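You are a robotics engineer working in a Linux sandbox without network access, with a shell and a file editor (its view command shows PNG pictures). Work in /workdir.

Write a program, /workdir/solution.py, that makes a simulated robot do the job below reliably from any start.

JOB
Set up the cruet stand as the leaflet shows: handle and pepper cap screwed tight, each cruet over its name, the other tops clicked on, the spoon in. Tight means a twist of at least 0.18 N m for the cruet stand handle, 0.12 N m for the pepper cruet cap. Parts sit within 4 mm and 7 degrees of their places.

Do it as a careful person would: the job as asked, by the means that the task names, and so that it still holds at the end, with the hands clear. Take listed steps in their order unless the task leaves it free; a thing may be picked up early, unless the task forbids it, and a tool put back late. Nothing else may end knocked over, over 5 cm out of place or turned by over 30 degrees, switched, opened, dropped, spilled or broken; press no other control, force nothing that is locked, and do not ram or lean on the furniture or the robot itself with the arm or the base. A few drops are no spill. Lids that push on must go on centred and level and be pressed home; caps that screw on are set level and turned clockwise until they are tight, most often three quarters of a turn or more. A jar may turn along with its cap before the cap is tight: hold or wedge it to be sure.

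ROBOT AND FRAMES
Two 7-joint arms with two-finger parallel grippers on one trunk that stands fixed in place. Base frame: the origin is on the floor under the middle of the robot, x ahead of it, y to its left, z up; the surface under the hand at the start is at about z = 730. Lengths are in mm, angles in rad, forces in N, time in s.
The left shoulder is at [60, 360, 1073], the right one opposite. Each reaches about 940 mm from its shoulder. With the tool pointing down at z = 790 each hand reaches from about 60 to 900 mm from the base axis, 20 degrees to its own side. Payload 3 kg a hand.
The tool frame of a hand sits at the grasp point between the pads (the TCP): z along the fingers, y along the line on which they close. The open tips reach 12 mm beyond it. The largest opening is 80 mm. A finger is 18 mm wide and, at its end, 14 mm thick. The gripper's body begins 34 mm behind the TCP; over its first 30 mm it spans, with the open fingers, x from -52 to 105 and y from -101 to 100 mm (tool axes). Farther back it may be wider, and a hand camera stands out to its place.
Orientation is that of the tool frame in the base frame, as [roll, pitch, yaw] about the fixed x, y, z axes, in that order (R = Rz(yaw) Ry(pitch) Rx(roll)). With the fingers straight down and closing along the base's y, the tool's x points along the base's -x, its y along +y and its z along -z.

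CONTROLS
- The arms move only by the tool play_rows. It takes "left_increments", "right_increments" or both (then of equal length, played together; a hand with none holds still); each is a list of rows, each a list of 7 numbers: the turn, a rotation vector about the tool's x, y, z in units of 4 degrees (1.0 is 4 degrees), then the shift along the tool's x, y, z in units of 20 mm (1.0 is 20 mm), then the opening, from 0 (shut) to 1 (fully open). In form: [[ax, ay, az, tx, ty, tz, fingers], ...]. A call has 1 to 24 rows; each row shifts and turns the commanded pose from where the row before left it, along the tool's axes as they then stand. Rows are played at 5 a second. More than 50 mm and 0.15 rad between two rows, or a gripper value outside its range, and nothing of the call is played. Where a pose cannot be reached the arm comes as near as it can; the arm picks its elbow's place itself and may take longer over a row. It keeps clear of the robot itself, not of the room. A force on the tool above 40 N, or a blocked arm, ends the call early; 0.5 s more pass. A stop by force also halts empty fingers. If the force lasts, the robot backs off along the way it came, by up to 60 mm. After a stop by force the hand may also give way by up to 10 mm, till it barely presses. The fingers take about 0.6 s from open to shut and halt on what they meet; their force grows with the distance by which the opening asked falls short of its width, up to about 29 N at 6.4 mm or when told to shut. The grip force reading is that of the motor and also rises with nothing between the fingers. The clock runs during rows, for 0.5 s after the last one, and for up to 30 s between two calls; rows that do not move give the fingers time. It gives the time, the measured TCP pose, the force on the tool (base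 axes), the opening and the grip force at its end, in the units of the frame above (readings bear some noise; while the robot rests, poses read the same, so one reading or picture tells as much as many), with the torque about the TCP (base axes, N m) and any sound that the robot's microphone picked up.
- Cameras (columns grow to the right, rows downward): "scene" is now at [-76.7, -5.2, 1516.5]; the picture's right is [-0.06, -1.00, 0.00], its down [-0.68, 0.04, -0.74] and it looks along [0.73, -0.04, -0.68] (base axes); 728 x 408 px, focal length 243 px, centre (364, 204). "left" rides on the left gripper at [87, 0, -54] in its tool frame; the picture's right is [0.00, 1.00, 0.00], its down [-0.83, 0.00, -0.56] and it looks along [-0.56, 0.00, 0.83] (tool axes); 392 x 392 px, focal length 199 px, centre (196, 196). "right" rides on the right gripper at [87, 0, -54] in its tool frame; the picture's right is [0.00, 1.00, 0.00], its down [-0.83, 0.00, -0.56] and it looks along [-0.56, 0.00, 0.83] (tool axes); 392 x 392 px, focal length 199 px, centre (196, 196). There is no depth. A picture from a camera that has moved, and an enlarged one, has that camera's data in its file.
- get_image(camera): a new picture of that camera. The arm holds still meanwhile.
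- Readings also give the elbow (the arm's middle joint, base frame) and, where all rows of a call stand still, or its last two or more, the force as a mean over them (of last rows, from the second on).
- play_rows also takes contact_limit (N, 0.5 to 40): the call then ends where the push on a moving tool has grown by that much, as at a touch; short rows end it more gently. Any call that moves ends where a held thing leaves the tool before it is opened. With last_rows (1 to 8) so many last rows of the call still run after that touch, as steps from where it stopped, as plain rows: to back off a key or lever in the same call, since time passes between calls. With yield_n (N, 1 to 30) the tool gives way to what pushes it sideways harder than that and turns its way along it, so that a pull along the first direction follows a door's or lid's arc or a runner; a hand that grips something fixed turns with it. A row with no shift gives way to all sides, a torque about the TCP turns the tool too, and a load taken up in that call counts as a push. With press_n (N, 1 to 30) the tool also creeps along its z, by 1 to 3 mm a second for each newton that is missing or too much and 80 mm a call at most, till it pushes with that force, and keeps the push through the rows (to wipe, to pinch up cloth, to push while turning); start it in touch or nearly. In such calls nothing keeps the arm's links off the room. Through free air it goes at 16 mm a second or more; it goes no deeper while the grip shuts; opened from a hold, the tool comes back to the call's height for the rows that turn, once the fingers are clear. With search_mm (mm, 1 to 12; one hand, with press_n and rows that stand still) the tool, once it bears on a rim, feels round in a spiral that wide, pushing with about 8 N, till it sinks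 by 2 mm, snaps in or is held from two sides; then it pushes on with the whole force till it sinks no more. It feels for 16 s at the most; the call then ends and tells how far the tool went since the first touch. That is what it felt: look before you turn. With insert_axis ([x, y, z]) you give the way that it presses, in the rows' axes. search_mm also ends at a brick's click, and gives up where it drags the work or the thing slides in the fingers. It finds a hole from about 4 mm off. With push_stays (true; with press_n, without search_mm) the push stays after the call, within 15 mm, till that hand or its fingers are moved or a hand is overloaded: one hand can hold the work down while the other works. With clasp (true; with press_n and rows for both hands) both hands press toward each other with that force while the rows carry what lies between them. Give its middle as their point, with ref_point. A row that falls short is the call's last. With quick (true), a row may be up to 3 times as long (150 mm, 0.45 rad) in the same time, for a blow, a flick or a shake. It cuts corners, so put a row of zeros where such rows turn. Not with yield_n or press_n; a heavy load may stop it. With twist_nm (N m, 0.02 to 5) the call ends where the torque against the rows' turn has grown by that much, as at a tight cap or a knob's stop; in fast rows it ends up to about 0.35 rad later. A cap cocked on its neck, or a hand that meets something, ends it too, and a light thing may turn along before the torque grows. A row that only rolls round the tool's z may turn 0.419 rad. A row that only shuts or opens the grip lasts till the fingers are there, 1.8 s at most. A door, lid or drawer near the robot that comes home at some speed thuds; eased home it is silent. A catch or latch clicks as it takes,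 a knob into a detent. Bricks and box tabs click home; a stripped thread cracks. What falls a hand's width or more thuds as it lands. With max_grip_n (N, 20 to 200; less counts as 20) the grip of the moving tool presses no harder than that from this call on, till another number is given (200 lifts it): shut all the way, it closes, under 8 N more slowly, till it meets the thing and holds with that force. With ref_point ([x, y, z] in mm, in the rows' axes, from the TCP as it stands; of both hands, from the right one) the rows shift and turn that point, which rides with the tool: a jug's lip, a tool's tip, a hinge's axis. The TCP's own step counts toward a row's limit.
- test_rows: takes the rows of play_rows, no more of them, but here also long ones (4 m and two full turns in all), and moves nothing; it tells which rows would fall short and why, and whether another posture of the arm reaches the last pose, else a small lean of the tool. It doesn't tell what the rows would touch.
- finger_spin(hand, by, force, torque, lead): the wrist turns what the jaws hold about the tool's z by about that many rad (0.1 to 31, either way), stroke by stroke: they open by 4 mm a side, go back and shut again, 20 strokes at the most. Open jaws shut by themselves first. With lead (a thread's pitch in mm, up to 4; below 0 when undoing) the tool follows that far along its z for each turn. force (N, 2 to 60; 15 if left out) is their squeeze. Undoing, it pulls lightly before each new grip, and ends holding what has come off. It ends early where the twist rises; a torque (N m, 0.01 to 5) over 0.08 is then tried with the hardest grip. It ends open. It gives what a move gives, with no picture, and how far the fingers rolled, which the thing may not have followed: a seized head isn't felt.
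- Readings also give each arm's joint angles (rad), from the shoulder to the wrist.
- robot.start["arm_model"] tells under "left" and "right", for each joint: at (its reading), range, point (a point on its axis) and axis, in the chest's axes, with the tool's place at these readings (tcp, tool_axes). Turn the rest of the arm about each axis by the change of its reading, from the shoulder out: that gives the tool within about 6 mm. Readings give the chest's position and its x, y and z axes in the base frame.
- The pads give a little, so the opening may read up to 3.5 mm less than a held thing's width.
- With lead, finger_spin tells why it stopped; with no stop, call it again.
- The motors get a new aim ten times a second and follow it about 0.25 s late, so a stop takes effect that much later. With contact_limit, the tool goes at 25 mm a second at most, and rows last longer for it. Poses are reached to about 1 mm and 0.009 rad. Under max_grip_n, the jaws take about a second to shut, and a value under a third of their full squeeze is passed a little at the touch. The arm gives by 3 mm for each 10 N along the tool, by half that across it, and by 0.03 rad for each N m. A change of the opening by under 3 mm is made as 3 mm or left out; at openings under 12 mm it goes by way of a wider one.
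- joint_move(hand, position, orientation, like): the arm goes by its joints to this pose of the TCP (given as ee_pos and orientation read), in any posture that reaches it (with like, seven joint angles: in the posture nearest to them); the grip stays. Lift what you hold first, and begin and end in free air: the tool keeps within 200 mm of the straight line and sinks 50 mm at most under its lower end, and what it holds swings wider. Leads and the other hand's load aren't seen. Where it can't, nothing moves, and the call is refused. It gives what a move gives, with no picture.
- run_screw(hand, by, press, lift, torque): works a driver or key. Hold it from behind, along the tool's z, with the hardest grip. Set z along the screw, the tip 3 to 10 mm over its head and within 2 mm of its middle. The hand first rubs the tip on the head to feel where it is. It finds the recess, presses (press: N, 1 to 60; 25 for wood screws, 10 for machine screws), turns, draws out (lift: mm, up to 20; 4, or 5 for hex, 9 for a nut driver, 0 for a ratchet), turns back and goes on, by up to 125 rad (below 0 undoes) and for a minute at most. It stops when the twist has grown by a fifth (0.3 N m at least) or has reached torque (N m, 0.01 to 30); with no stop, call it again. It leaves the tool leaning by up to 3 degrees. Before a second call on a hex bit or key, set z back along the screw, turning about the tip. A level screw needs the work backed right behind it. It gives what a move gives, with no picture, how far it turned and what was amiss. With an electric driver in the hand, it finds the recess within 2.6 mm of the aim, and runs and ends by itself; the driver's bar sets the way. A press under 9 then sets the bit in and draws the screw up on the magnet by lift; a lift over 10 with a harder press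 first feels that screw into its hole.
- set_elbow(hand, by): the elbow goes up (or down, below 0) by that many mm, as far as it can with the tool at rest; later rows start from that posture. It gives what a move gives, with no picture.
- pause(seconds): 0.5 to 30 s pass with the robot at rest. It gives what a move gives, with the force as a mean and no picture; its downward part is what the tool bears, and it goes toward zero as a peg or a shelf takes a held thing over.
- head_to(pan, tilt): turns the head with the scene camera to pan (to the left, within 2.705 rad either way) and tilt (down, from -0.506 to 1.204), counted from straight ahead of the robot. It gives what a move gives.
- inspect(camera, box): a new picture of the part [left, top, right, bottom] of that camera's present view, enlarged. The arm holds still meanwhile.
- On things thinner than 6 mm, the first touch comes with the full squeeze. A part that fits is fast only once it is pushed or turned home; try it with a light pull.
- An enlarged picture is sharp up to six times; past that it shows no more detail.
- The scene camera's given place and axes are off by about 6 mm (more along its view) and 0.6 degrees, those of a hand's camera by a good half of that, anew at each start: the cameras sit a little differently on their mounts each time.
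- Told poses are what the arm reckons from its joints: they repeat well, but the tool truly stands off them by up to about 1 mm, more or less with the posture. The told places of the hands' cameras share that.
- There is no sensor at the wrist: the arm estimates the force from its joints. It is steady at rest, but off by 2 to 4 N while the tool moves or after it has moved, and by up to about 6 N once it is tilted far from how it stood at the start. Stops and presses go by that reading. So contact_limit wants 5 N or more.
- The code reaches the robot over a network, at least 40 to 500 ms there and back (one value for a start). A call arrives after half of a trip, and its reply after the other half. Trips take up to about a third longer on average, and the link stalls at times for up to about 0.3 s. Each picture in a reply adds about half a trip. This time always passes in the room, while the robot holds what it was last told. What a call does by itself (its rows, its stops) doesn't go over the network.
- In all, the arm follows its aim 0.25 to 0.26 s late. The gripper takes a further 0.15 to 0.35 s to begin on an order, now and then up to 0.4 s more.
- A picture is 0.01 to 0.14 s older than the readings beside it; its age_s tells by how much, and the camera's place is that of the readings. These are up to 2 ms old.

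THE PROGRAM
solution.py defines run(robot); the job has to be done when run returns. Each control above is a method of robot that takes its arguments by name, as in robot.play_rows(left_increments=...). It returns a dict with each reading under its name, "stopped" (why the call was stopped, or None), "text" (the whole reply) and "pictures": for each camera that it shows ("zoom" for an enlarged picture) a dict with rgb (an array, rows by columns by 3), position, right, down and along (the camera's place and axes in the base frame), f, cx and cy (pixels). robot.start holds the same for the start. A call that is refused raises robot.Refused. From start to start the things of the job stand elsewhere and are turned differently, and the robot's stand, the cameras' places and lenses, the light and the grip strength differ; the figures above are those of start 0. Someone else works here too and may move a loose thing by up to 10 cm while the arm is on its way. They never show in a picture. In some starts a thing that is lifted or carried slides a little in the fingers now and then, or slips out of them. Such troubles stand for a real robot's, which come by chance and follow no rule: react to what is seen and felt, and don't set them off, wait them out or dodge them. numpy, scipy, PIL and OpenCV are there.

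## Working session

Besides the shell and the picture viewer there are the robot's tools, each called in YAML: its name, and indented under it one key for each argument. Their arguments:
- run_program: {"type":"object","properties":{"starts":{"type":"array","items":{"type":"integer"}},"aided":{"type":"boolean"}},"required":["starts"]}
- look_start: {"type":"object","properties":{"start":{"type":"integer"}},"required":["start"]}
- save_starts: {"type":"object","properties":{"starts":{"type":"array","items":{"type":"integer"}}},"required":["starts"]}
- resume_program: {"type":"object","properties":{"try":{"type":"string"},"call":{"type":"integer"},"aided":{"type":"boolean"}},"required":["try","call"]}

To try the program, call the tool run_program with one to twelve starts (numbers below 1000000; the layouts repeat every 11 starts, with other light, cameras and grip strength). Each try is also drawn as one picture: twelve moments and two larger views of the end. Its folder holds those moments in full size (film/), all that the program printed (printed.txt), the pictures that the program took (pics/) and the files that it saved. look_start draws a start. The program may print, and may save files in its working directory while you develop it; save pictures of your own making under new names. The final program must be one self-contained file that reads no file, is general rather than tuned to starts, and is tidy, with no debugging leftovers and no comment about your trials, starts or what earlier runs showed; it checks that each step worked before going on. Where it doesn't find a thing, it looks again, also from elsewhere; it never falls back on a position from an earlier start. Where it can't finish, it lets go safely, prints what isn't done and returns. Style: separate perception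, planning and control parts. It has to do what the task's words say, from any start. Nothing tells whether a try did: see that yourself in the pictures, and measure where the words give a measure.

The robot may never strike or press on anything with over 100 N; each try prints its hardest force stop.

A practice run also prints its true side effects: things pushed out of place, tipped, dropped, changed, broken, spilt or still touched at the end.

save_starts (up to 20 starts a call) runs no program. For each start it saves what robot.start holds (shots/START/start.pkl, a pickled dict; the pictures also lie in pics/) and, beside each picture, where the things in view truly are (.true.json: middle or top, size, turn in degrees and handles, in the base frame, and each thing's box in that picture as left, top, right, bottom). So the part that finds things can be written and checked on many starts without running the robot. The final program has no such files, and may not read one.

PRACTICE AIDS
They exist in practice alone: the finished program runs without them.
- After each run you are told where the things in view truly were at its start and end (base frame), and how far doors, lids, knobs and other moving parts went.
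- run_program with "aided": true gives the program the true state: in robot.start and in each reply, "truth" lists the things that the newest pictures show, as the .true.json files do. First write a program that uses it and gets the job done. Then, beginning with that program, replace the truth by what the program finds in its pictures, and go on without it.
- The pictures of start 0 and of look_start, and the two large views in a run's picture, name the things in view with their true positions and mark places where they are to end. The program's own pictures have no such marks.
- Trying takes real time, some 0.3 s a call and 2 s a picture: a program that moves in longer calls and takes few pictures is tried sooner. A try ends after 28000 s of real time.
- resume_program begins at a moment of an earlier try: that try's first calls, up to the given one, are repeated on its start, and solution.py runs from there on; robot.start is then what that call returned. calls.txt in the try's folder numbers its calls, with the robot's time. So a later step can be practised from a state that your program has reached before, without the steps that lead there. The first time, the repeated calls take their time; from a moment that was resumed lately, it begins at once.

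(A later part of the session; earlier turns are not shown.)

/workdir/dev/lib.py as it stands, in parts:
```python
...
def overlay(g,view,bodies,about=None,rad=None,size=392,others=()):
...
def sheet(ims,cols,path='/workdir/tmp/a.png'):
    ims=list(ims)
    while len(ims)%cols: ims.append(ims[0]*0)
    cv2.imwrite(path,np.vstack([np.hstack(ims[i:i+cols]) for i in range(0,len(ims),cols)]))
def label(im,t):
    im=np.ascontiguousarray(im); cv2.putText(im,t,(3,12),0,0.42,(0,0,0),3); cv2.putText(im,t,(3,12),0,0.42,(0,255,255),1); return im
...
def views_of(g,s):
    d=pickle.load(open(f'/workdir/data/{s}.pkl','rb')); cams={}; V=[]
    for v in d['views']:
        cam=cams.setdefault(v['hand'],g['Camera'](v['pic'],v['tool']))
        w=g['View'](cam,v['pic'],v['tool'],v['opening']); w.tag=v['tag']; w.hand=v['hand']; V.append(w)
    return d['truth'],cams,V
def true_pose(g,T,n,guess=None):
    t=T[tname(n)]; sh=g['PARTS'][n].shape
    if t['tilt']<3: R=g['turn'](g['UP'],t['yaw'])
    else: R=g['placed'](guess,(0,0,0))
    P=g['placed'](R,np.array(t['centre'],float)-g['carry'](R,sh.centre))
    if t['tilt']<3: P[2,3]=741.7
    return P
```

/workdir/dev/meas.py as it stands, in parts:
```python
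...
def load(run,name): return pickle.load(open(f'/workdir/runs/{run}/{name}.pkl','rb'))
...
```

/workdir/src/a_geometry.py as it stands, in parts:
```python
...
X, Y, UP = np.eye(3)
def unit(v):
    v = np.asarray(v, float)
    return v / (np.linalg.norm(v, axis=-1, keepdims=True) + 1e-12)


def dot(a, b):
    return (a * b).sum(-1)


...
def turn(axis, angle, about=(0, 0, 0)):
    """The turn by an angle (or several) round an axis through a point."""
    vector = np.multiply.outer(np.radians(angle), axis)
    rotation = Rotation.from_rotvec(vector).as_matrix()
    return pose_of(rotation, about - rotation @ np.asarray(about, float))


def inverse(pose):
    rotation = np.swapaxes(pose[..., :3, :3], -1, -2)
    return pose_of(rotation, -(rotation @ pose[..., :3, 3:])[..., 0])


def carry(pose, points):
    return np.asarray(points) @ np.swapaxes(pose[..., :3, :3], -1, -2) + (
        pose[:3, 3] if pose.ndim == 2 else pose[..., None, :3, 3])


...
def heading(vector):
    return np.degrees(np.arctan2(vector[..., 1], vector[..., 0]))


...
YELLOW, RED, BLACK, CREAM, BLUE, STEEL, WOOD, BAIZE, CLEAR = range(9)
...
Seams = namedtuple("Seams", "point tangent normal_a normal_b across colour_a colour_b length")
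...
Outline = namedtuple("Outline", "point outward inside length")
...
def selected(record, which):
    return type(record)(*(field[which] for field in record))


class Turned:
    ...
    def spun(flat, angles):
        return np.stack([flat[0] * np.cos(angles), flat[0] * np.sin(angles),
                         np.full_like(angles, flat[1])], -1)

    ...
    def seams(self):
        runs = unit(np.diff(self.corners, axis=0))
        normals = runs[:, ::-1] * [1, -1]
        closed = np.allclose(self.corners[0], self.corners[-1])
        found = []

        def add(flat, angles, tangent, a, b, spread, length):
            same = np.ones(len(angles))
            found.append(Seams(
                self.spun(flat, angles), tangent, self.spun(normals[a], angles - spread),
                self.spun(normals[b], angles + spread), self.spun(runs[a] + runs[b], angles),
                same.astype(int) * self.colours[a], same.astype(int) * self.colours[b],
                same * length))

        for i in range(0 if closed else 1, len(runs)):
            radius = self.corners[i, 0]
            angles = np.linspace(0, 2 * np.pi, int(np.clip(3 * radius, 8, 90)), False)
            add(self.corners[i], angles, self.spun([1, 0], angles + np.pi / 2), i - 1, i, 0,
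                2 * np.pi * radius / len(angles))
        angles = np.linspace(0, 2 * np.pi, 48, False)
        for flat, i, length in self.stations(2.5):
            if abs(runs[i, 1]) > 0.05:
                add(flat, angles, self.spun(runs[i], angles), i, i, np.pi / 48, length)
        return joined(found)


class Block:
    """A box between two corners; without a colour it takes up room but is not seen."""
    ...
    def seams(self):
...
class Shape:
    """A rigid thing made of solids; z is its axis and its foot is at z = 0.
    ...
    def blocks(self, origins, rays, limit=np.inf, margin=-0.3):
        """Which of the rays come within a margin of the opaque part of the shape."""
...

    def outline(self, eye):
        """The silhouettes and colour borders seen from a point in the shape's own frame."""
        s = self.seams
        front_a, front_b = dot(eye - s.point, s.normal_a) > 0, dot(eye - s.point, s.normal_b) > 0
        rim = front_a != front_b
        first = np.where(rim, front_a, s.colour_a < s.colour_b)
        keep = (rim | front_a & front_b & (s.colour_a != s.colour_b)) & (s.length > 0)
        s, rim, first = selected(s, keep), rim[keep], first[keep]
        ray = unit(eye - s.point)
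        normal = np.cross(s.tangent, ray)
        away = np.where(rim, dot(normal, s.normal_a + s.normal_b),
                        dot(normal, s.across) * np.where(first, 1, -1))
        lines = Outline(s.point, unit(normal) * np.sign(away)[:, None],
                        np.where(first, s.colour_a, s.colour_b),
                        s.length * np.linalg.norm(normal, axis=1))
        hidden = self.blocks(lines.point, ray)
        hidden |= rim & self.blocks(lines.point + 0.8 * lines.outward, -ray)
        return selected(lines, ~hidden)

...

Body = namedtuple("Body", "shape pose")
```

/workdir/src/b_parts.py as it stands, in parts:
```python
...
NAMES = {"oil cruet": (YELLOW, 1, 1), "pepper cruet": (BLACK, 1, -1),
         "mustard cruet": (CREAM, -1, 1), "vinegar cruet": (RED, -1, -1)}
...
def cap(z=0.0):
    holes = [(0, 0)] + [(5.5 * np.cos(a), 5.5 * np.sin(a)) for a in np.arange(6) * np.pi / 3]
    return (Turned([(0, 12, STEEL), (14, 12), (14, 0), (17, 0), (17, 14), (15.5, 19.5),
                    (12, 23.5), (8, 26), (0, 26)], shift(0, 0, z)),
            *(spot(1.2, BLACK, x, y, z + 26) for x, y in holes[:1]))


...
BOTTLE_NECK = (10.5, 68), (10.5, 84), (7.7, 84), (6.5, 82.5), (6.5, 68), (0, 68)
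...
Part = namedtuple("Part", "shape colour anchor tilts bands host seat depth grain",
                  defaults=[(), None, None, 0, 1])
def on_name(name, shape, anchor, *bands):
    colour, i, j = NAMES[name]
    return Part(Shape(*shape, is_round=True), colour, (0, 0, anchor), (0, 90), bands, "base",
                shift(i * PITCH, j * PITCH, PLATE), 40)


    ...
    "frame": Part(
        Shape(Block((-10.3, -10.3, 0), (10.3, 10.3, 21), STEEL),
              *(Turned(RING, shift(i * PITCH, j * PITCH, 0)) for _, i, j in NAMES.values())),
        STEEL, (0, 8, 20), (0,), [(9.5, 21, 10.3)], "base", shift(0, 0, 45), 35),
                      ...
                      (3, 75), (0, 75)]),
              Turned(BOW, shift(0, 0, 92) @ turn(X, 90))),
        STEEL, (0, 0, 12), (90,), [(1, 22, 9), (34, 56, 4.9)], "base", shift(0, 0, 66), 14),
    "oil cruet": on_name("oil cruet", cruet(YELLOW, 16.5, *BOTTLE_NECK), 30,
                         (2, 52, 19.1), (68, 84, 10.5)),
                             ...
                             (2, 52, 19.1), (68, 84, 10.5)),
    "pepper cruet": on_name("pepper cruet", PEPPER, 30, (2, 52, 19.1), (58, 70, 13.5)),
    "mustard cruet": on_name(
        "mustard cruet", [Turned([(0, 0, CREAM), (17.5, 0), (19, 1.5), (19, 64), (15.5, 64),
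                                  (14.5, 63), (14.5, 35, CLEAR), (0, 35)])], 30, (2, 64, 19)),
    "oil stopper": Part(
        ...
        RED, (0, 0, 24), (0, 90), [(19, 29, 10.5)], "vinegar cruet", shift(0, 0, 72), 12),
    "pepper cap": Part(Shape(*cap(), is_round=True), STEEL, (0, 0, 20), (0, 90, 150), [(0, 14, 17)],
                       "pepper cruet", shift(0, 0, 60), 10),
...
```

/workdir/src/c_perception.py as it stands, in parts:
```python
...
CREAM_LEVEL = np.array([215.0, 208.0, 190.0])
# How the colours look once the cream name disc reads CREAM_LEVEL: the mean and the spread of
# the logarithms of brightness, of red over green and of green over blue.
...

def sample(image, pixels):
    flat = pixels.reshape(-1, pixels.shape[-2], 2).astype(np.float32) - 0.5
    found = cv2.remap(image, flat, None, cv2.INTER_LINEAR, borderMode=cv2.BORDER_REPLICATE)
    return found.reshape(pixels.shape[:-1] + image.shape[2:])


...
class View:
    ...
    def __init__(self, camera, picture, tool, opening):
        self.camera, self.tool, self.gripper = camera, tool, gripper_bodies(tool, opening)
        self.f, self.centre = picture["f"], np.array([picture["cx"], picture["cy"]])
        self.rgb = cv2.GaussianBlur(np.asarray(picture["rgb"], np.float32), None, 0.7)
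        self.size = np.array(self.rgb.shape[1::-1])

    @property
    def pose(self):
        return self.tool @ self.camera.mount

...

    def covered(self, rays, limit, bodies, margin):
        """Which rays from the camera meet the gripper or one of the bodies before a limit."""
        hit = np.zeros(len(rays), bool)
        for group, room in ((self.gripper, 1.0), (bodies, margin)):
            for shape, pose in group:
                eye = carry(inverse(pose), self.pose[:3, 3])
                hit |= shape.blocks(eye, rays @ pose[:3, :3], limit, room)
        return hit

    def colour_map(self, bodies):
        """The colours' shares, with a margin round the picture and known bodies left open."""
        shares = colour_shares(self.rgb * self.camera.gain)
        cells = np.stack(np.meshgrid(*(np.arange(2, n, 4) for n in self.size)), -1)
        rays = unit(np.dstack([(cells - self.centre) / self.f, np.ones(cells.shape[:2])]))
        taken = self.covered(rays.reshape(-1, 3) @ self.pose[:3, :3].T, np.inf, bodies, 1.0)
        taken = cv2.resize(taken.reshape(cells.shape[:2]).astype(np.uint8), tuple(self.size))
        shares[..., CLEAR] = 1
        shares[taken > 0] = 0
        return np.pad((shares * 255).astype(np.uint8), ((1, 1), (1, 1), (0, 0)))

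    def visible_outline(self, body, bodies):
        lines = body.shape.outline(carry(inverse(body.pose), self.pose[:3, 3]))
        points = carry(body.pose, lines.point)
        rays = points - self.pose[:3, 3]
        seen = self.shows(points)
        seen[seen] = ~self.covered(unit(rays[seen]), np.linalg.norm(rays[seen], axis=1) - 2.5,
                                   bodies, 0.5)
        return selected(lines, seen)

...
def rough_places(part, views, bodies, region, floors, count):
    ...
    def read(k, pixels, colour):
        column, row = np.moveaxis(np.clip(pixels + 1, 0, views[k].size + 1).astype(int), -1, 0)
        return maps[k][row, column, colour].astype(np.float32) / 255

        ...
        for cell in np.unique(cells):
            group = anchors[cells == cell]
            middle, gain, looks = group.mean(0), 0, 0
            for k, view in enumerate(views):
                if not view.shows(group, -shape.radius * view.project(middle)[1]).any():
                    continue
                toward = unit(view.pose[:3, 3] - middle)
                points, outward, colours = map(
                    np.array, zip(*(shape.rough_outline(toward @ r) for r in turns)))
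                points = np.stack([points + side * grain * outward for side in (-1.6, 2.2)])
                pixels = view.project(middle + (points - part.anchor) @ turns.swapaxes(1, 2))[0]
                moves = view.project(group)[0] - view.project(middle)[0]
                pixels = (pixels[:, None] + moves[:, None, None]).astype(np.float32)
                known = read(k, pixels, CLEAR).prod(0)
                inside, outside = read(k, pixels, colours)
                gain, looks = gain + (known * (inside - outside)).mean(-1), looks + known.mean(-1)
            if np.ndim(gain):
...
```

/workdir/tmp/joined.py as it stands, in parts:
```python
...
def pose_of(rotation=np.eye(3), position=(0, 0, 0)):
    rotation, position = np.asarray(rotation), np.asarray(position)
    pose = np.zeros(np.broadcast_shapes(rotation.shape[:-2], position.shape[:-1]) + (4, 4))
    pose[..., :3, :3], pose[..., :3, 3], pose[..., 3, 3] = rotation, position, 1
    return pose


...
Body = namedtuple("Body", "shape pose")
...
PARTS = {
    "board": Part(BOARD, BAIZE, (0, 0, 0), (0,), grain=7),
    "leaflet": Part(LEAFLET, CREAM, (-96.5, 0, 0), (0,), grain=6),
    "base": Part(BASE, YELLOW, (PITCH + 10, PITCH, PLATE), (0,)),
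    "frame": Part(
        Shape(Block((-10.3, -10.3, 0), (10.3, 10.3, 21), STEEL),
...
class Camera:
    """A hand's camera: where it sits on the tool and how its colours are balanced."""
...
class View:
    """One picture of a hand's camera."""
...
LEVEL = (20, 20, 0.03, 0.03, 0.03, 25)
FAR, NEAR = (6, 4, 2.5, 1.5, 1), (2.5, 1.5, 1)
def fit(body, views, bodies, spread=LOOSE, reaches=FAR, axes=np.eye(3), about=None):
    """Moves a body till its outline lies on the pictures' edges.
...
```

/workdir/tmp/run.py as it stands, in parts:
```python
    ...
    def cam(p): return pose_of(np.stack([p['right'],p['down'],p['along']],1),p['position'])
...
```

View /workdir/tmp/a.png

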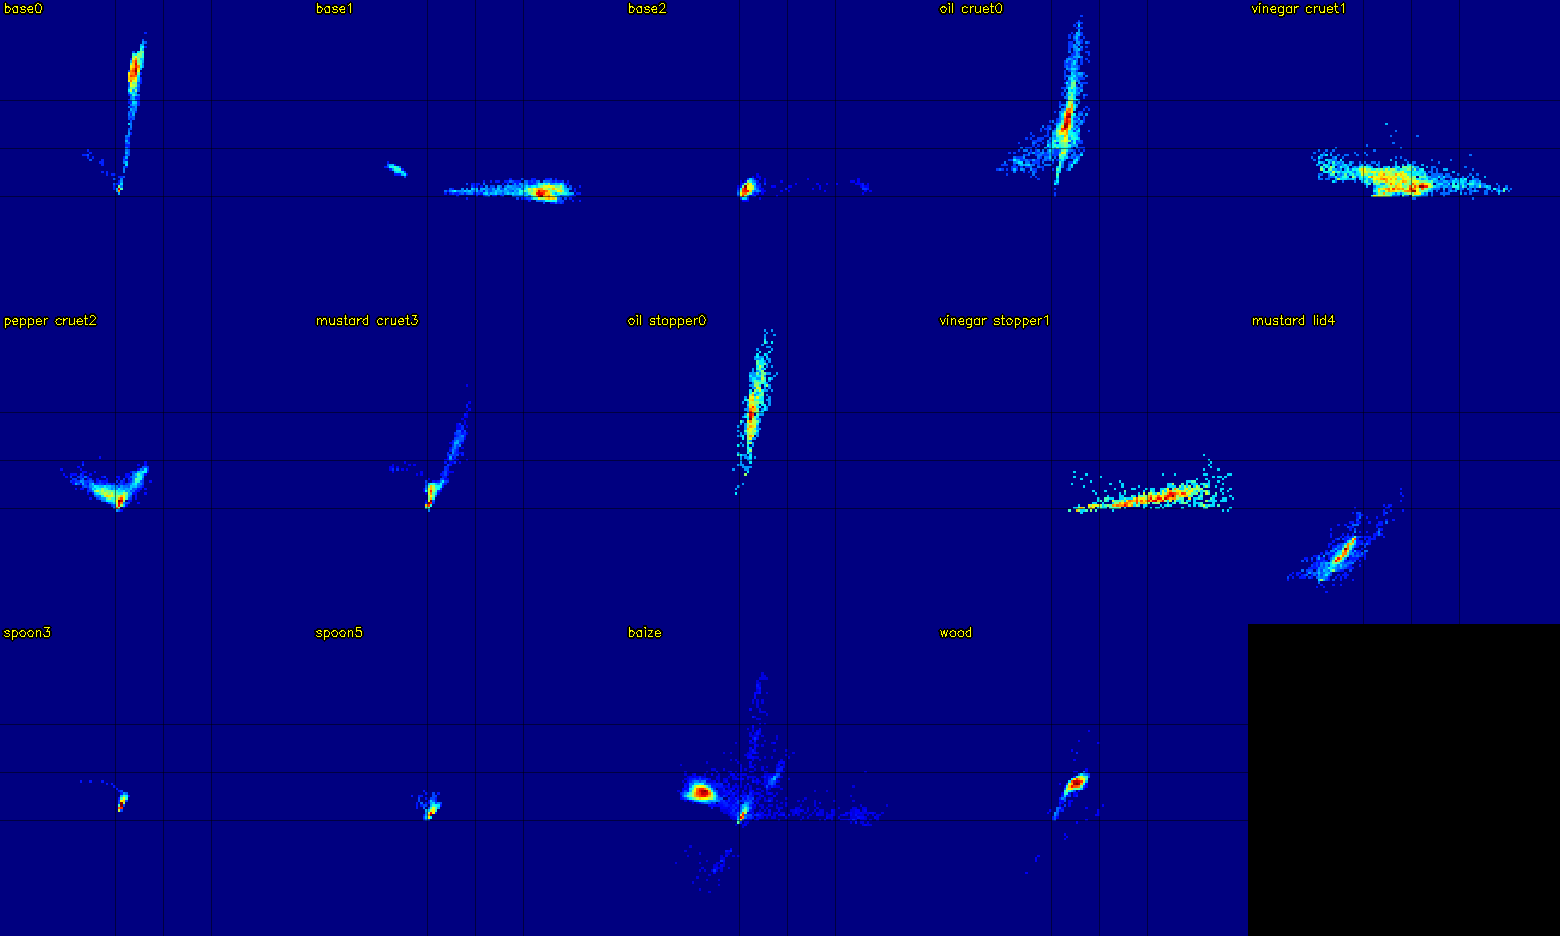

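```bash
cd /workdir; python3 - <<'E'
p='src/c_perception.py'; s=open(p).read()
i=s.index('# How the colours look'); j=s.index('def sample')
s=s[:i]+'''# How the hues look once the cream name disc reads CREAM_LEVEL: the mean and the spread of the
# logarithms of red over green and of green over blue.  Steel stands for all greys.
HUES = [(YELLOW, 0.18, 0.08, 1.20, 0.30), (YELLOW, 0.12, 0.08, 0.72, 0.13),
        (RED, 1.10, 0.35, 0.09, 0.09), (RED, 0.42, 0.15, 0.11, 0.07),
        (STEEL, 0.03, 0.06, 0.11, 0.085), (BLUE, -0.22, 0.15, -0.47, 0.18),
        (WOOD, 0.25, 0.06, 0.38, 0.06), (WOOD, 0.42, 0.09, 0.52, 0.09),
        (BAIZE, -0.37, 0.13, 0.28, 0.08)]


def colour_shares(rgb):
    """How well each pixel goes with each colour; greys are told apart by their brightness."""
    r, g, b = np.moveaxis(np.log(rgb + np.float32(12)), -1, 0)
    shares = np.zeros((CLEAR + 1,) + r.shape, np.float32)
    for colour, warm, warm_spread, yellow, yellow_spread in HUES:
        off = ((r - g - warm) / warm_spread) ** 2 + ((g - b - yellow) / yellow_spread) ** 2
        shares[colour] += (1 + off / 6) ** -4
    shares /= shares.sum(0)
    light = (r + g + b) / 3
    shares[BLACK] = shares[STEEL] * np.interp(light, (2.75, 3.15, 4.6, 5.1), (0, 1, 1, 0))
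    shares[[STEEL, CREAM]] = shares[STEEL] * np.interp(light, (3.7, 4.5), (0, 1))
    return np.moveaxis(shares, 0, -1)


'''+s[j:]
s=s.replace("body.shape.outline(carry(inverse(body.pose), self.pose[:3, 3]))","body.shape.outline(carry(inverse(body.pose), self.pose[:3, 3]), body.pose[2, :3])")
s=s.replace("shape.rough_outline(toward @ r)","shape.rough_outline(toward @ r, r[2])")
i=s.index('    def colour_map'); j=s.index('    def visible_outline')
s=s[:i]+'''    def colour_map(self, bodies):
        """The colours' shares, all zero beyond the picture and where known things are."""
        if self.shares is None:
            self.shares = (colour_shares(self.rgb * self.camera.gain) * 255).astype(np.uint8)
            self.shares[..., CLEAR] = 255
        cells = np.stack(np.meshgrid(*(np.arange(2, n, 4) for n in self.size)), -1)
        rays = unit(np.dstack([(cells - self.centre) / self.f, np.ones(cells.shape[:2])]))
        rays, free = rays.reshape(-1, 3) @ self.pose[:3, :3].T, True
        for body in self.gripper + bodies:
            key = body.shape, body.pose.tobytes()
            if key not in self.masks:
                self.masks[key] = self.meets(body, rays, np.inf, 1.0)
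            free = free & ~self.masks[key]
        free = cv2.resize(free.reshape(cells.shape[:2]).astype(np.uint8), tuple(self.size))
        return np.pad(self.shares * free[..., None], ((1, 1), (1, 1), (0, 0)))

'''+s[j:]
i=s.index('    def covered'); j=s.index('    def colour_map')
s=s[:i]+'''    def meets(self, body, rays, limit, margin):
        eye = carry(inverse(body.pose), self.pose[:3, 3])
        return body.shape.blocks(eye, rays @ body.pose[:3, :3], limit, margin)

'''+s[j:]
s=s.replace('''        seen[seen] = ~self.covered(unit(rays[seen]), np.linalg.norm(rays[seen], axis=1) - 2.5,
                                   bodies, 0.5)
''','''        for other in self.gripper + bodies:
            seen &= ~self.meets(other, unit(rays), np.linalg.norm(rays, axis=1) - 2.5, 0.7)
''')
s=s.replace("        self.size = np.array(self.rgb.shape[1::-1])\n","        self.size, self.shares, self.masks = np.array(self.rgb.shape[1::-1]), None, {}\n")
s=s.replace("for (-1.6","for (-1.6")
open(p,'w').write(s)

p='src/a_geometry.py'; s=open(p).read()
s=s.replace('''        def add(flat, angles, tangent, a, b, spread, length):
            same = np.ones(len(angles))
            found.append(Seams(
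                self.spun(flat, angles), tangent, self.spun(normals[a], angles - spread),
                self.spun(normals[b], angles + spread), self.spun(runs[a] + runs[b], angles),
''','''        def add(flat, angles, a, b, spread, length):
            same = np.ones(len(angles))
            along, around = self.spun(runs[a] + runs[b], angles), self.spun(X, angles + np.pi / 2)
            tangent, across = (unit(along), around) if spread else (around, along)
            found.append(Seams(
                self.spun(flat, angles), tangent, self.spun(normals[a], angles - spread),
                self.spun(normals[b], angles + spread), across,
''')
s=s.replace('''            add(self.corners[i], angles, self.spun([1, 0], angles + np.pi / 2), i - 1, i, 0,
                2 * np.pi * radius / len(angles))''','''            add(self.corners[i], angles, i - 1, i, 0, 2 * np.pi * radius / len(angles))''')
s=s.replace("add(flat, angles, self.spun(runs[i], angles), i, i, np.pi / 48, length)","add(flat, angles, i, i, np.pi / 48, length)")
i=s.index('    def outline(self, eye)'); j=s.index('Body = namedtuple')
s=s[:i]+'''    def outline(self, eye, up):
        """The silhouettes and colour borders seen from a point, all in the shape's own frame.

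        Steel that mirrors what lies below it has no colour of its own.
        """
        s, ray, sides = self.seams, unit(eye - self.seams.point), []
        for normal, colour in ((s.normal_a, s.colour_a), (s.normal_b, s.colour_b)):
            facing = dot(ray, normal)
            dark = (colour == STEEL) & (2 * facing * (normal @ up) - ray @ up < -0.45)
            sides += [facing > 0, np.where(dark, CLEAR, colour)]
        front_a, colour_a, front_b, colour_b = sides
        rim = front_a != front_b
        first = np.where(rim, front_a, colour_a < colour_b)
        keep = (rim | front_a & front_b & (colour_a != colour_b)) & (s.length > 0)
        inside = np.where(first, colour_a, colour_b)[keep]
        s, rim, first, ray = selected(s, keep), rim[keep], first[keep], ray[keep]
        normal = np.cross(s.tangent, ray)
        away = np.where(rim, dot(normal, s.normal_a + s.normal_b),
                        dot(normal, s.across) * np.where(first, 1, -1))
        lines = Outline(s.point, unit(normal) * np.sign(away)[:, None], inside,
                        s.length * np.linalg.norm(normal, axis=1))
        hidden = self.blocks(lines.point, ray)
        hidden |= rim & self.blocks(lines.point + 0.8 * lines.outward, -ray)
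        return selected(lines, ~hidden)

    def rough_outline(self, direction, up, count=56):
        """Evenly spread points of the coloured outline from afar; kept for the next time."""
        spin = turn(UP, heading(direction) * self.is_round)[:3, :3]
        key = tuple(np.round(direction @ spin * 5)), tuple(np.round(up @ spin * 2))
        if key not in self.known_outlines:
            lines = self.outline(self.centre + 2000 * unit(key[0]), unit(key[1]))
            total = np.cumsum(lines.length * np.where(lines.inside == CLEAR, 0.001, 1))
            marks = (np.arange(count) + 0.5) / count * total[-1]
            self.known_outlines[key] = selected(lines, np.searchsorted(total, marks))
        point, outward, colour, _ = self.known_outlines[key]
        return point @ spin.T, outward @ spin.T, colour


'''+s[j:]
open(p,'w').write(s)

p='src/b_parts.py'; s=open(p).read()
s=s.replace("for x, y in holes[:1]))","for x, y in holes))")
s=s.replace("Part(Shape(*cap(), is_round=True), STEEL, (0, 0, 20)","Part(Shape(*cap(), vagueness=0.7), STEEL, (10, 0, 23)")
s=s.replace('''(15.5, 64),
                                  (14.5, 63), (14.5, 35, CLEAR), (0, 35)])], 30,''','''(15.5, 64),
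                                  (14.5, 63, CLEAR), (14.5, 5), (0, 5)])], (17, 0, 60),''')
s=s.replace("colour, (0, 0, anchor), (0, 90)","colour, anchor, (0, 90)").replace("*BOTTLE_NECK), 30,","*BOTTLE_NECK), (0, 0, 40),").replace("PEPPER, 30,","PEPPER, (0, 0, 40),")
s=s.replace("Shape(Block((-10.3, -10.3, 0), (10.3, 10.3, 21), STEEL),","Shape(*(Block((5.8, -10.3, 0), (10.3, 10.3, 21), STEEL, turn(UP, 90 * k)) for k in range(4)),")
s=s.replace("for _, i, j in NAMES.values())),","for _, i, j in NAMES.values()),\n              vagueness=0.4),").replace("@ turn(X, 90))),","@ turn(X, 90)), vagueness=0.5),")
open(p,'w').write(s)
E
python3 - <<'E'
import pickle,glob
for f in sorted(glob.glob('/workdir/runs/00[4-9]_start0/*.pkl'))+sorted(glob.glob('/workdir/runs/01*_start0/*.pkl')):
    d=pickle.load(open(f,'rb')); print(f,type(d).__name__,len(d),(list(d[0].keys()) if isinstance(d[0],dict) else [type(x).__name__ for x in d[0]]) if isinstance(d,list) else list(d)[:40])
E
cat /workdir/dev/meas.py | head -30
```

```text
/workdir/runs/005_start0/side_cruet_ring_frame.pkl dict 9 ['position', 'right', 'down', 'along', 'f', 'cx', 'cy', 'age_s', 'rgb']
/workdir/runs/005_start0/side_cruet_stand_base.pkl dict 9 ['position', 'right', 'down', 'along', 'f', 'cx', 'cy', 'age_s', 'rgb']
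/workdir/runs/005_start0/side_mustard_cruet.pkl dict 9 ['position', 'right', 'down', 'along', 'f', 'cx', 'cy', 'age_s', 'rgb']
/workdir/runs/005_start0/side_mustard_cruet_lid.pkl dict 9 ['position', 'right', 'down', 'along', 'f', 'cx', 'cy', 'age_s', 'rgb']
/workdir/runs/005_start0/side_oil_cruet.pkl dict 9 ['position', 'right', 'down', 'along', 'f', 'cx', 'cy', 'age_s', 'rgb']
/workdir/runs/005_start0/side_pepper_cruet.pkl dict 9 ['position', 'right', 'down', 'along', 'f', 'cx', 'cy', 'age_s', 'rgb']
/workdir/runs/005_start0/side_pepper_cruet_cap.pkl dict 9 ['position', 'right', 'down', 'along', 'f', 'cx', 'cy', 'age_s', 'rgb']
/workdir/runs/005_start0/side_vinegar_cruet.pkl dict 9 ['position', 'right', 'down', 'along', 'f', 'cx', 'cy', 'age_s', 'rgb']
/workdir/runs/005_start0/top_cruet_ring_frame.pkl dict 9 ['position', 'right', 'down', 'along', 'f', 'cx', 'cy', 'age_s', 'rgb']
/workdir/runs/005_start0/top_cruet_stand_base.pkl dict 9 ['position', 'right', 'down', 'along', 'f', 'cx', 'cy', 'age_s', 'rgb']
/workdir/runs/005_start0/top_cruet_stand_handle.pkl dict 9 ['position', 'right', 'down', 'along', 'f', 'cx', 'cy', 'age_s', 'rgb']
/workdir/runs/005_start0/top_mustard_cruet.pkl dict 9 ['position', 'right', 'down', 'along', 'f', 'cx', 'cy', 'age_s', 'rgb']
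/workdir/runs/005_start0/top_mustard_cruet_lid.pkl dict 9 ['position', 'right', 'down', 'along', 'f', 'cx', 'cy', 'age_s', 'rgb']
/workdir/runs/005_start0/top_mustard_spoon.pkl dict 9 ['position', 'right', 'down', 'along', 'f', 'cx', 'cy', 'age_s', 'rgb']
/workdir/runs/005_start0/top_oil_cruet.pkl dict 9 ['position', 'right', 'down', 'along', 'f', 'cx', 'cy', 'age_s', 'rgb']
/workdir/runs/005_start0/top_oil_stopper.pkl dict 9 ['position', 'right', 'down', 'along', 'f', 'cx', 'cy', 'age_s', 'rgb']
/workdir/runs/005_start0/top_pepper_cruet.pkl dict 9 ['position', 'right', 'down', 'along', 'f', 'cx', 'cy', 'age_s', 'rgb']
/workdir/runs/005_start0/top_pepper_cruet_cap.pkl dict 9 ['position', 'right', 'down', 'along', 'f', 'cx', 'cy', 'age_s', 'rgb']
/workdir/runs/005_start0/top_post.pkl dict 9 ['position', 'right', 'down', 'along', 'f', 'cx', 'cy', 'age_s', 'rgb']
/workdir/runs/005_start0/top_vinegar_stopper.pkl dict 9 ['position', 'right', 'down', 'along', 'f', 'cx', 'cy', 'age_s', 'rgb']
/workdir/runs/006_start0/g_front.pkl dict 9 ['position', 'right', 'down', 'along', 'f', 'cx', 'cy', 'age_s', 'rgb']
/workdir/runs/006_start0/g_front2.pkl dict 9 ['position', 'right', 'down', 'along', 'f', 'cx', 'cy', 'age_s', 'rgb']
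/workdir/runs/006_start0/g_front3.pkl dict 9 ['position', 'right', 'down', 'along', 'f', 'cx', 'cy', 'age_s', 'rgb']
/workdir/runs/006_start0/g_side.pkl dict 9 ['position', 'right', 'down', 'along', 'f', 'cx', 'cy', 'age_s', 'rgb']
/workdir/runs/006_start0/g_side2.pkl dict 9 ['position', 'right', 'down', 'along', 'f', 'cx', 'cy', 'age_s', 'rgb']
/workdir/runs/006_start0/side_base.pkl dict 9 ['position', 'right', 'down', 'along', 'f', 'cx', 'cy', 'age_s', 'rgb']
/workdir/runs/006_start0/side_base2.pkl dict 9 ['position', 'right', 'down', 'along', 'f', 'cx', 'cy', 'age_s', 'rgb']
/workdir/runs/006_start0/side_cap.pkl dict 9 ['position', 'right', 'down', 'along', 'f', 'cx', 'cy', 'age_s', 'rgb']
/workdir/runs/006_start0/side_frame.pkl dict 9 ['position', 'right', 'down', 'along', 'f', 'cx', 'cy', 'age_s', 'rgb']
/workdir/runs/006_start0/side_h12.pkl dict 9 ['position', 'right', 'down', 'along', 'f', 'cx', 'cy', 'age_s', 'rgb']
/workdir/runs/006_start0/side_h3.pkl dict 9 ['position', 'right', 'down', 'along', 'f', 'cx', 'cy', 'age_s', 'rgb']
/workdir/runs/006_start0/side_h4.pkl dict 9 ['position', 'right', 'down', 'along', 'f', 'cx', 'cy', 'age_s', 'rgb']
/workdir/runs/006_start0/side_handle.pkl dict 9 ['position', 'right', 'down', 'along', 'f', 'cx', 'cy', 'age_s', 'rgb']
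/workdir/runs/006_start0/side_lid.pkl dict 9 ['position', 'right', 'down', 'along', 'f', 'cx', 'cy', 'age_s', 'rgb']
/workdir/runs/006_start0/side_oil_cruet.pkl dict 9 ['position', 'right', 'down', 'along', 'f', 'cx', 'cy', 'age_s', 'rgb']
/workdir/runs/006_start0/side_pepper_cruet.pkl dict 9 ['position', 'right', 'down', 'along', 'f', 'cx', 'cy', 'age_s', 'rgb']
/workdir/runs/006_start0/top_cap.pkl dict 9 ['position', 'right', 'down', 'along', 'f', 'cx', 'cy', 'age_s', 'rgb']
/workdir/runs/006_start0/top_h1.pkl dict 9 ['position', 'right', 'down', 'along', 'f', 'cx', 'cy', 'age_s', 'rgb']
/workdir/runs/006_start0/top_h2.pkl dict 9 ['position', 'right', 'down', 'along', 'f', 'cx', 'cy', 'age_s', 'rgb']
/workdir/runs/006_start0/top_h3.pkl dict 9 ['position', 'right', 'down', 'along', 'f', 'cx', 'cy', 'age_s', 'rgb']
/workdir/runs/006_start0/top_h4.pkl dict 9 ['position', 'right', 'down', 'along', 'f', 'cx', 'cy', 'age_s', 'rgb']
/workdir/runs/006_start0/top_handle.pkl dict 9 ['position', 'right', 'down', 'along', 'f', 'cx', 'cy', 'age_s', 'rgb']
/workdir/runs/006_start0/top_oil_stopper.pkl dict 9 ['position', 'right', 'down', 'along', 'f', 'cx', 'cy', 'age_s', 'rgb']
/workdir/runs/007_start0/cal_left_0.pkl dict 12 ['position', 'right', 'down', 'along', 'f', 'cx', 'cy', 'age_s', 'rgb', 'tool', 'hand', 'q']
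/workdir/runs/007_start0/cal_left_1.pkl dict 12 ['position', 'right', 'down', 'along', 'f', 'cx', 'cy', 'age_s', 'rgb', 'tool', 'hand', 'q']
/workdir/runs/007_start0/cal_left_10.pkl dict 12 ['position', 'right', 'down', 'along', 'f', 'cx', 'cy', 'age_s', 'rgb', 'tool', 'hand', 'q']
/workdir/runs/007_start0/cal_left_11.pkl dict 12 ['position', 'right', 'down', 'along', 'f', 'cx', 'cy', 'age_s', 'rgb', 'tool', 'hand', 'q']
/workdir/runs/007_start0/cal_left_2.pkl dict 12 ['position', 'right', 'down', 'along', 'f', 'cx', 'cy', 'age_s', 'rgb', 'tool', 'hand', 'q']
/workdir/runs/007_start0/cal_left_3.pkl dict 12 ['position', 'right', 'down', 'along', 'f', 'cx', 'cy', 'age_s', 'rgb', 'tool', 'hand', 'q']
/workdir/runs/007_start0/cal_left_4.pkl dict 12 ['position', 'right', 'down', 'along', 'f', 'cx', 'cy', 'age_s', 'rgb', 'tool', 'hand', 'q']
/workdir/runs/007_start0/cal_left_5.pkl dict 12 ['position', 'right', 'down', 'along', 'f', 'cx', 'cy', 'age_s', 'rgb', 'tool', 'hand', 'q']
/workdir/runs/007_start0/cal_left_6.pkl dict 12 ['position', 'right', 'down', 'along', 'f', 'cx', 'cy', 'age_s', 'rgb', 'tool', 'hand', 'q']
/workdir/runs/007_start0/cal_left_7.pkl dict 12 ['position', 'right', 'down', 'along', 'f', 'cx', 'cy', 'age_s', 'rgb', 'tool', 'hand', 'q']
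/workdir/runs/007_start0/cal_left_8.pkl dict 12 ['position', 'right', 'down', 'along', 'f', 'cx', 'cy', 'age_s', 'rgb', 'tool', 'hand', 'q']
/workdir/runs/007_start0/cal_left_9.pkl dict 12 ['position', 'right', 'down', 'along', 'f', 'cx', 'cy', 'age_s', 'rgb', 'tool', 'hand', 'q']
/workdir/runs/007_start0/cal_right_0.pkl dict 12 ['position', 'right', 'down', 'along', 'f', 'cx', 'cy', 'age_s', 'rgb', 'tool', 'hand', 'q']
/workdir/runs/007_start0/cal_right_1.pkl dict 12 ['position', 'right', 'down', 'along', 'f', 'cx', 'cy', 'age_s', 'rgb', 'tool', 'hand', 'q']
/workdir/runs/007_start0/cal_right_10.pkl dict 12 ['position', 'right', 'down', 'along', 'f', 'cx', 'cy', 'age_s', 'rgb', 'tool', 'hand', 'q']
/workdir/runs/007_start0/cal_right_11.pkl dict 12 ['position', 'right', 'down', 'along', 'f', 'cx', 'cy', 'age_s', 'rgb', 'tool', 'hand', 'q']
/workdir/runs/007_start0/cal_right_2.pkl dict 12 ['position', 'right', 'down', 'along', 'f', 'cx', 'cy', 'age_s', 'rgb', 'tool', 'hand', 'q']
/workdir/runs/007_start0/cal_right_3.pkl dict 12 ['position', 'right', 'down', 'along', 'f', 'cx', 'cy', 'age_s', 'rgb', 'tool', 'hand', 'q']
/workdir/runs/007_start0/cal_right_4.pkl dict 12 ['position', 'right', 'down', 'along', 'f', 'cx', 'cy', 'age_s', 'rgb', 'tool', 'hand', 'q']
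/workdir/runs/007_start0/cal_right_5.pkl dict 12 ['position', 'right', 'down', 'along', 'f', 'cx', 'cy', 'age_s', 'rgb', 'tool', 'hand', 'q']
/workdir/runs/007_start0/cal_right_6.pkl dict 12 ['position', 'right', 'down', 'along', 'f', 'cx', 'cy', 'age_s', 'rgb', 'tool', 'hand', 'q']
/workdir/runs/007_start0/cal_right_7.pkl dict 12 ['position', 'right', 'down', 'along', 'f', 'cx', 'cy', 'age_s', 'rgb', 'tool', 'hand', 'q']
/workdir/runs/007_start0/cal_right_8.pkl dict 12 ['position', 'right', 'down', 'along', 'f', 'cx', 'cy', 'age_s', 'rgb', 'tool', 'hand', 'q']
/workdir/runs/007_start0/cal_right_9.pkl dict 12 ['position', 'right', 'down', 'along', 'f', 'cx', 'cy', 'age_s', 'rgb', 'tool', 'hand', 'q']
/workdir/runs/007_start0/top_base.pkl dict 12 ['position', 'right', 'down', 'along', 'f', 'cx', 'cy', 'age_s', 'rgb', 'tool', 'hand', 'q']
/workdir/runs/007_start0/top_board.pkl dict 12 ['position', 'right', 'down', 'along', 'f', 'cx', 'cy', 'age_s', 'rgb', 'tool', 'hand', 'q']
/workdir/runs/007_start0/top_boardr.pkl dict 12 ['position', 'right', 'down', 'along', 'f', 'cx', 'cy', 'age_s', 'rgb', 'tool', 'hand', 'q']
/workdir/runs/007_start0/top_cap.pkl dict 12 ['position', 'right', 'down', 'along', 'f', 'cx', 'cy', 'age_s', 'rgb', 'tool', 'hand', 'q']
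/workdir/runs/007_start0/top_frame.pkl dict 12 ['position', 'right', 'down', 'along', 'f', 'cx', 'cy', 'age_s', 'rgb', 'tool', 'hand', 'q']
/workdir/runs/007_start0/top_h1.pkl dict 12 ['position', 'right', 'down', 'along', 'f', 'cx', 'cy', 'age_s', 'rgb', 'tool', 'hand', 'q']
/workdir/runs/007_start0/top_h2.pkl dict 12 ['position', 'right', 'down', 'along', 'f', 'cx', 'cy', 'age_s', 'rgb', 'tool', 'hand', 'q']
/workdir/runs/007_start0/top_h3.pkl dict 12 ['position', 'right', 'down', 'along', 'f', 'cx', 'cy', 'age_s', 'rgb', 'tool', 'hand', 'q']
/workdir/runs/007_start0/top_h4.pkl dict 12 ['position', 'right', 'down', 'along', 'f', 'cx', 'cy', 'age_s', 'rgb', 'tool', 'hand', 'q']
/workdir/runs/007_start0/top_h5.pkl dict 12 ['position', 'right', 'down', 'along', 'f', 'cx', 'cy', 'age_s', 'rgb', 'tool', 'hand', 'q']
/workdir/runs/007_start0/top_handle.pkl dict 12 ['position', 'right', 'down', 'along', 'f', 'cx', 'cy', 'age_s', 'rgb', 'tool', 'hand', 'q']
/workdir/runs/007_start0/top_hub.pkl dict 12 ['position', 'right', 'down', 'along', 'f', 'cx', 'cy', 'age_s', 'rgb', 'tool', 'hand', 'q']
/workdir/runs/007_start0/top_lid.pkl dict 12 ['position', 'right', 'down', 'along', 'f', 'cx', 'cy', 'age_s', 'rgb', 'tool', 'hand', 'q']
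/workdir/runs/007_start0/top_mustard_cruet.pkl dict 12 ['position', 'right', 'down', 'along', 'f', 'cx', 'cy', 'age_s', 'rgb', 'tool', 'hand', 'q']
/workdir/runs/007_start0/top_oil_cruet.pkl dict 12 ['position', 'right', 'down', 'along', 'f', 'cx', 'cy', 'age_s', 'rgb', 'tool', 'hand', 'q']
/workdir/runs/007_start0/top_oil_stopper.pkl dict 12 ['position', 'right', 'down', 'along', 'f', 'cx', 'cy', 'age_s', 'rgb', 'tool', 'hand', 'q']
/workdir/runs/007_start0/top_pepper_cruet.pkl dict 12 ['position', 'right', 'down', 'along', 'f', 'cx', 'cy', 'age_s', 'rgb', 'tool', 'hand', 'q']
/workdir/runs/007_start0/top_post.pkl dict 12 ['position', 'right', 'down', 'along', 'f', 'cx', 'cy', 'age_s', 'rgb', 'tool', 'hand', 'q']
/workdir/runs/007_start0/top_spoon.pkl dict 12 ['position', 'right', 'down', 'along', 'f', 'cx', 'cy', 'age_s', 'rgb', 'tool', 'hand', 'q']
/workdir/runs/007_start0/top_vinegar_stopper.pkl dict 12 ['position', 'right', 'down', 'along', 'f', 'cx', 'cy', 'age_s', 'rgb', 'tool', 'hand', 'q']
/workdir/runs/009_start0/f1.pkl dict 10 ['position', 'right', 'down', 'along', 'f', 'cx', 'cy', 'age_s', 'rgb', 'hand']
/workdir/runs/009_start0/h1.pkl dict 10 ['position', 'right', 'down', 'along', 'f', 'cx', 'cy', 'age_s', 'rgb', 'hand']
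/workdir/runs/009_start0/h2.pkl dict 10 ['position', 'right', 'down', 'along', 'f', 'cx', 'cy', 'age_s', 'rgb', 'hand']
/workdir/runs/009_start0/h3.pkl dict 10 ['position', 'right', 'down', 'along', 'f', 'cx', 'cy', 'age_s', 'rgb', 'hand']
/workdir/runs/009_start0/h4.pkl dict 10 ['position', 'right', 'down', 'along', 'f', 'cx', 'cy', 'age_s', 'rgb', 'hand']
/workdir/runs/009_start0/h5.pkl dict 10 ['position', 'right', 'down', 'along', 'f', 'cx', 'cy', 'age_s', 'rgb', 'hand']
/workdir/runs/015_start0/c1.pkl dict 10 ['position', 'right', 'down', 'along', 'f', 'cx', 'cy', 'age_s', 'rgb', 'hand']
/workdir/runs/015_start0/c2.pkl dict 10 ['position', 'right', 'down', 'along', 'f', 'cx', 'cy', 'age_s', 'rgb', 'hand']
/workdir/runs/015_start0/c3.pkl dict 10 ['position', 'right', 'down', 'along', 'f', 'cx', 'cy', 'age_s', 'rgb', 'hand']
/workdir/runs/015_start0/p1.pkl dict 10 ['position', 'right', 'down', 'along', 'f', 'cx', 'cy', 'age_s', 'rgb', 'hand']
/workdir/runs/015_start0/p2.pkl dict 10 ['position', 'right', 'down', 'along', 'f', 'cx', 'cy', 'age_s', 'rgb', 'hand']
import sys; sys.path.insert(0,'/workdir/dev')
from base0 import *
import cv2
def load(run,name): return pickle.load(open(f'/workdir/runs/{run}/{name}.pkl','rb'))
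def rect(pic,o,ex,ey,xr,yr,sc,grid=10,label=''):
    """plane through o, ex to the right, ey up; ranges in mm; sc px per mm"""
    xs=np.arange(xr[0],xr[1],1/sc); ys=np.arange(yr[1],yr[0],-1/sc)
    P=np.asarray(o,float)+xs[None,:,None]*np.asarray(ex,float)+ys[:,None,None]*np.asarray(ey,float)
    uv=(proj(pic,P)-0.5).astype(np.float32)
    im=cv2.remap(np.ascontiguousarray(pic['rgb'][...,::-1]),uv[...,0],uv[...,1],cv2.INTER_CUBIC)
    im=(255*(im/255.)**0.75).astype(np.uint8)
    ov=im.copy()
    if grid:
      for x in range(int(np.ceil(xr[0]/grid))*grid,int(xr[1])+1,grid):
        u=int(round((x-xr[0])*sc)); cv2.line(ov,(u,0),(u,im.shape[0]),(255,255,0),1)
      for y in range(int(np.ceil(yr[0]/grid))*grid,int(yr[1])+1,grid):
        v=int(round((yr[1]-y)*sc)); cv2.line(ov,(0,v),(im.shape[1],v),(255,255,0),1)
      im=cv2.addWeighted(im,0.7,ov,0.3,0)
      g2=grid*(2 if grid*sc<30 else 1)
      for x in range(int(np.ceil(xr[0]/g2))*g2,int(xr[1])+1,g2): cv2.putText(im,str(x),(int((x-xr[0])*sc)+1,im.shape[0]-3),0,0.35,(0,0,255),1)
      for y in range(int(np.ceil(yr[0]/g2))*g2,int(yr[1])+1,g2): cv2.putText(im,str(y),(1,int((yr[1]-y)*sc)-2),0,0.35,(0,0,255),1)
    cv2.putText(im,label,(30,14),0,0.5,(0,255,255),1)
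    return im
def facing(pic,o):
    v=np.asarray(o,float)-pic['position']; return unit(np.cross(v,[0,0,1]))
def sheet(ims,out,width=1900):
    rows=[];cur=[];w=0
    for i in ims:
        if w+i.shape[1]>width and cur: rows.append(cur);cur=[];w=0
        cur.append(i);w+=i.shape[1]+4
```

```bash
cd /workdir; cat > tmp/t6.py <<'E'
import sys; sys.path.insert(0,'dev'); from lib import *
g=load('a','b','c'); globals().update(g)
T,_,_=views_of(g,0); W=pickle.load(open('tmp/w0.pkl','rb')); W['base']=pose_of(turn(UP,-1.3)[:3,:3],[741,-47,741.7])
def V(f):
    p=pickle.load(open(f'runs/00{f[0]}_start0/{f[1:]}.pkl','rb')); cam=Camera(p,np.eye(4)); cam.gain=np.float32([1,1.05,1.1]); v=View(cam,p,np.eye(4),80); return v
sets={'oil cruet':['5side_oil_cruet','6side_oil_cruet','5top_oil_cruet','7top_oil_cruet'],'pepper cruet':['5side_pepper_cruet','6side_pepper_cruet','5top_pepper_cruet','7top_pepper_cruet'],
'mustard cruet':['5side_mustard_cruet','7top_mustard_cruet'],'mustard lid':['6side_lid','7top_lid'],'pepper cap':['6side_cap','7top_cap'],'frame':['6side_frame','7top_frame'],
'handle':['6side_handle','7top_handle'],'spoon':['5top_mustard_spoon','7top_spoon'],'oil stopper':['6top_oil_stopper','7top_oil_stopper'],'vinegar stopper':['5top_vinegar_stopper','7top_vinegar_stopper'],'base':['6side_base','7top_base'],'vinegar cruet':['5side_vinegar_cruet']}
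ims=[]
for n in sys.argv[1:]:
    sh=PARTS[n].shape; P=W[n] if n=='base' else true_pose(g,T,n,W[n])
    for f in sets[n]:
        v=V(f); r=fit(Body(sh,P),[v],[],LEVEL if P[2,2]>.99 else (20,20,1,20,20,20),(10,)+FAR)
        c=carry(r.pose,sh.centre); im=overlay(g,v,[],c,sh.radius+2,392); im=(255*(im/255)**.7).astype(np.uint8)
        o=overlay(g,v,[Body(sh,r.pose)],c,sh.radius+2,392); m=cv2.dilate((o!=overlay(g,v,[],c,sh.radius+2,392)).any(-1).astype(np.uint8),np.ones((1,1)))>0; im[m]=o[m]
        ims.append(label(im,'%s %.2f %s'%(f,r.support,(r.pose[:3,3]-P[:3,3]).round(1))))
sheet(ims,4)
E
python3 tmp/t6.py "oil cruet" "pepper cruet" "mustard cruet" "mustard lid" "pepper cap" frame
```

```text
(no output)
```

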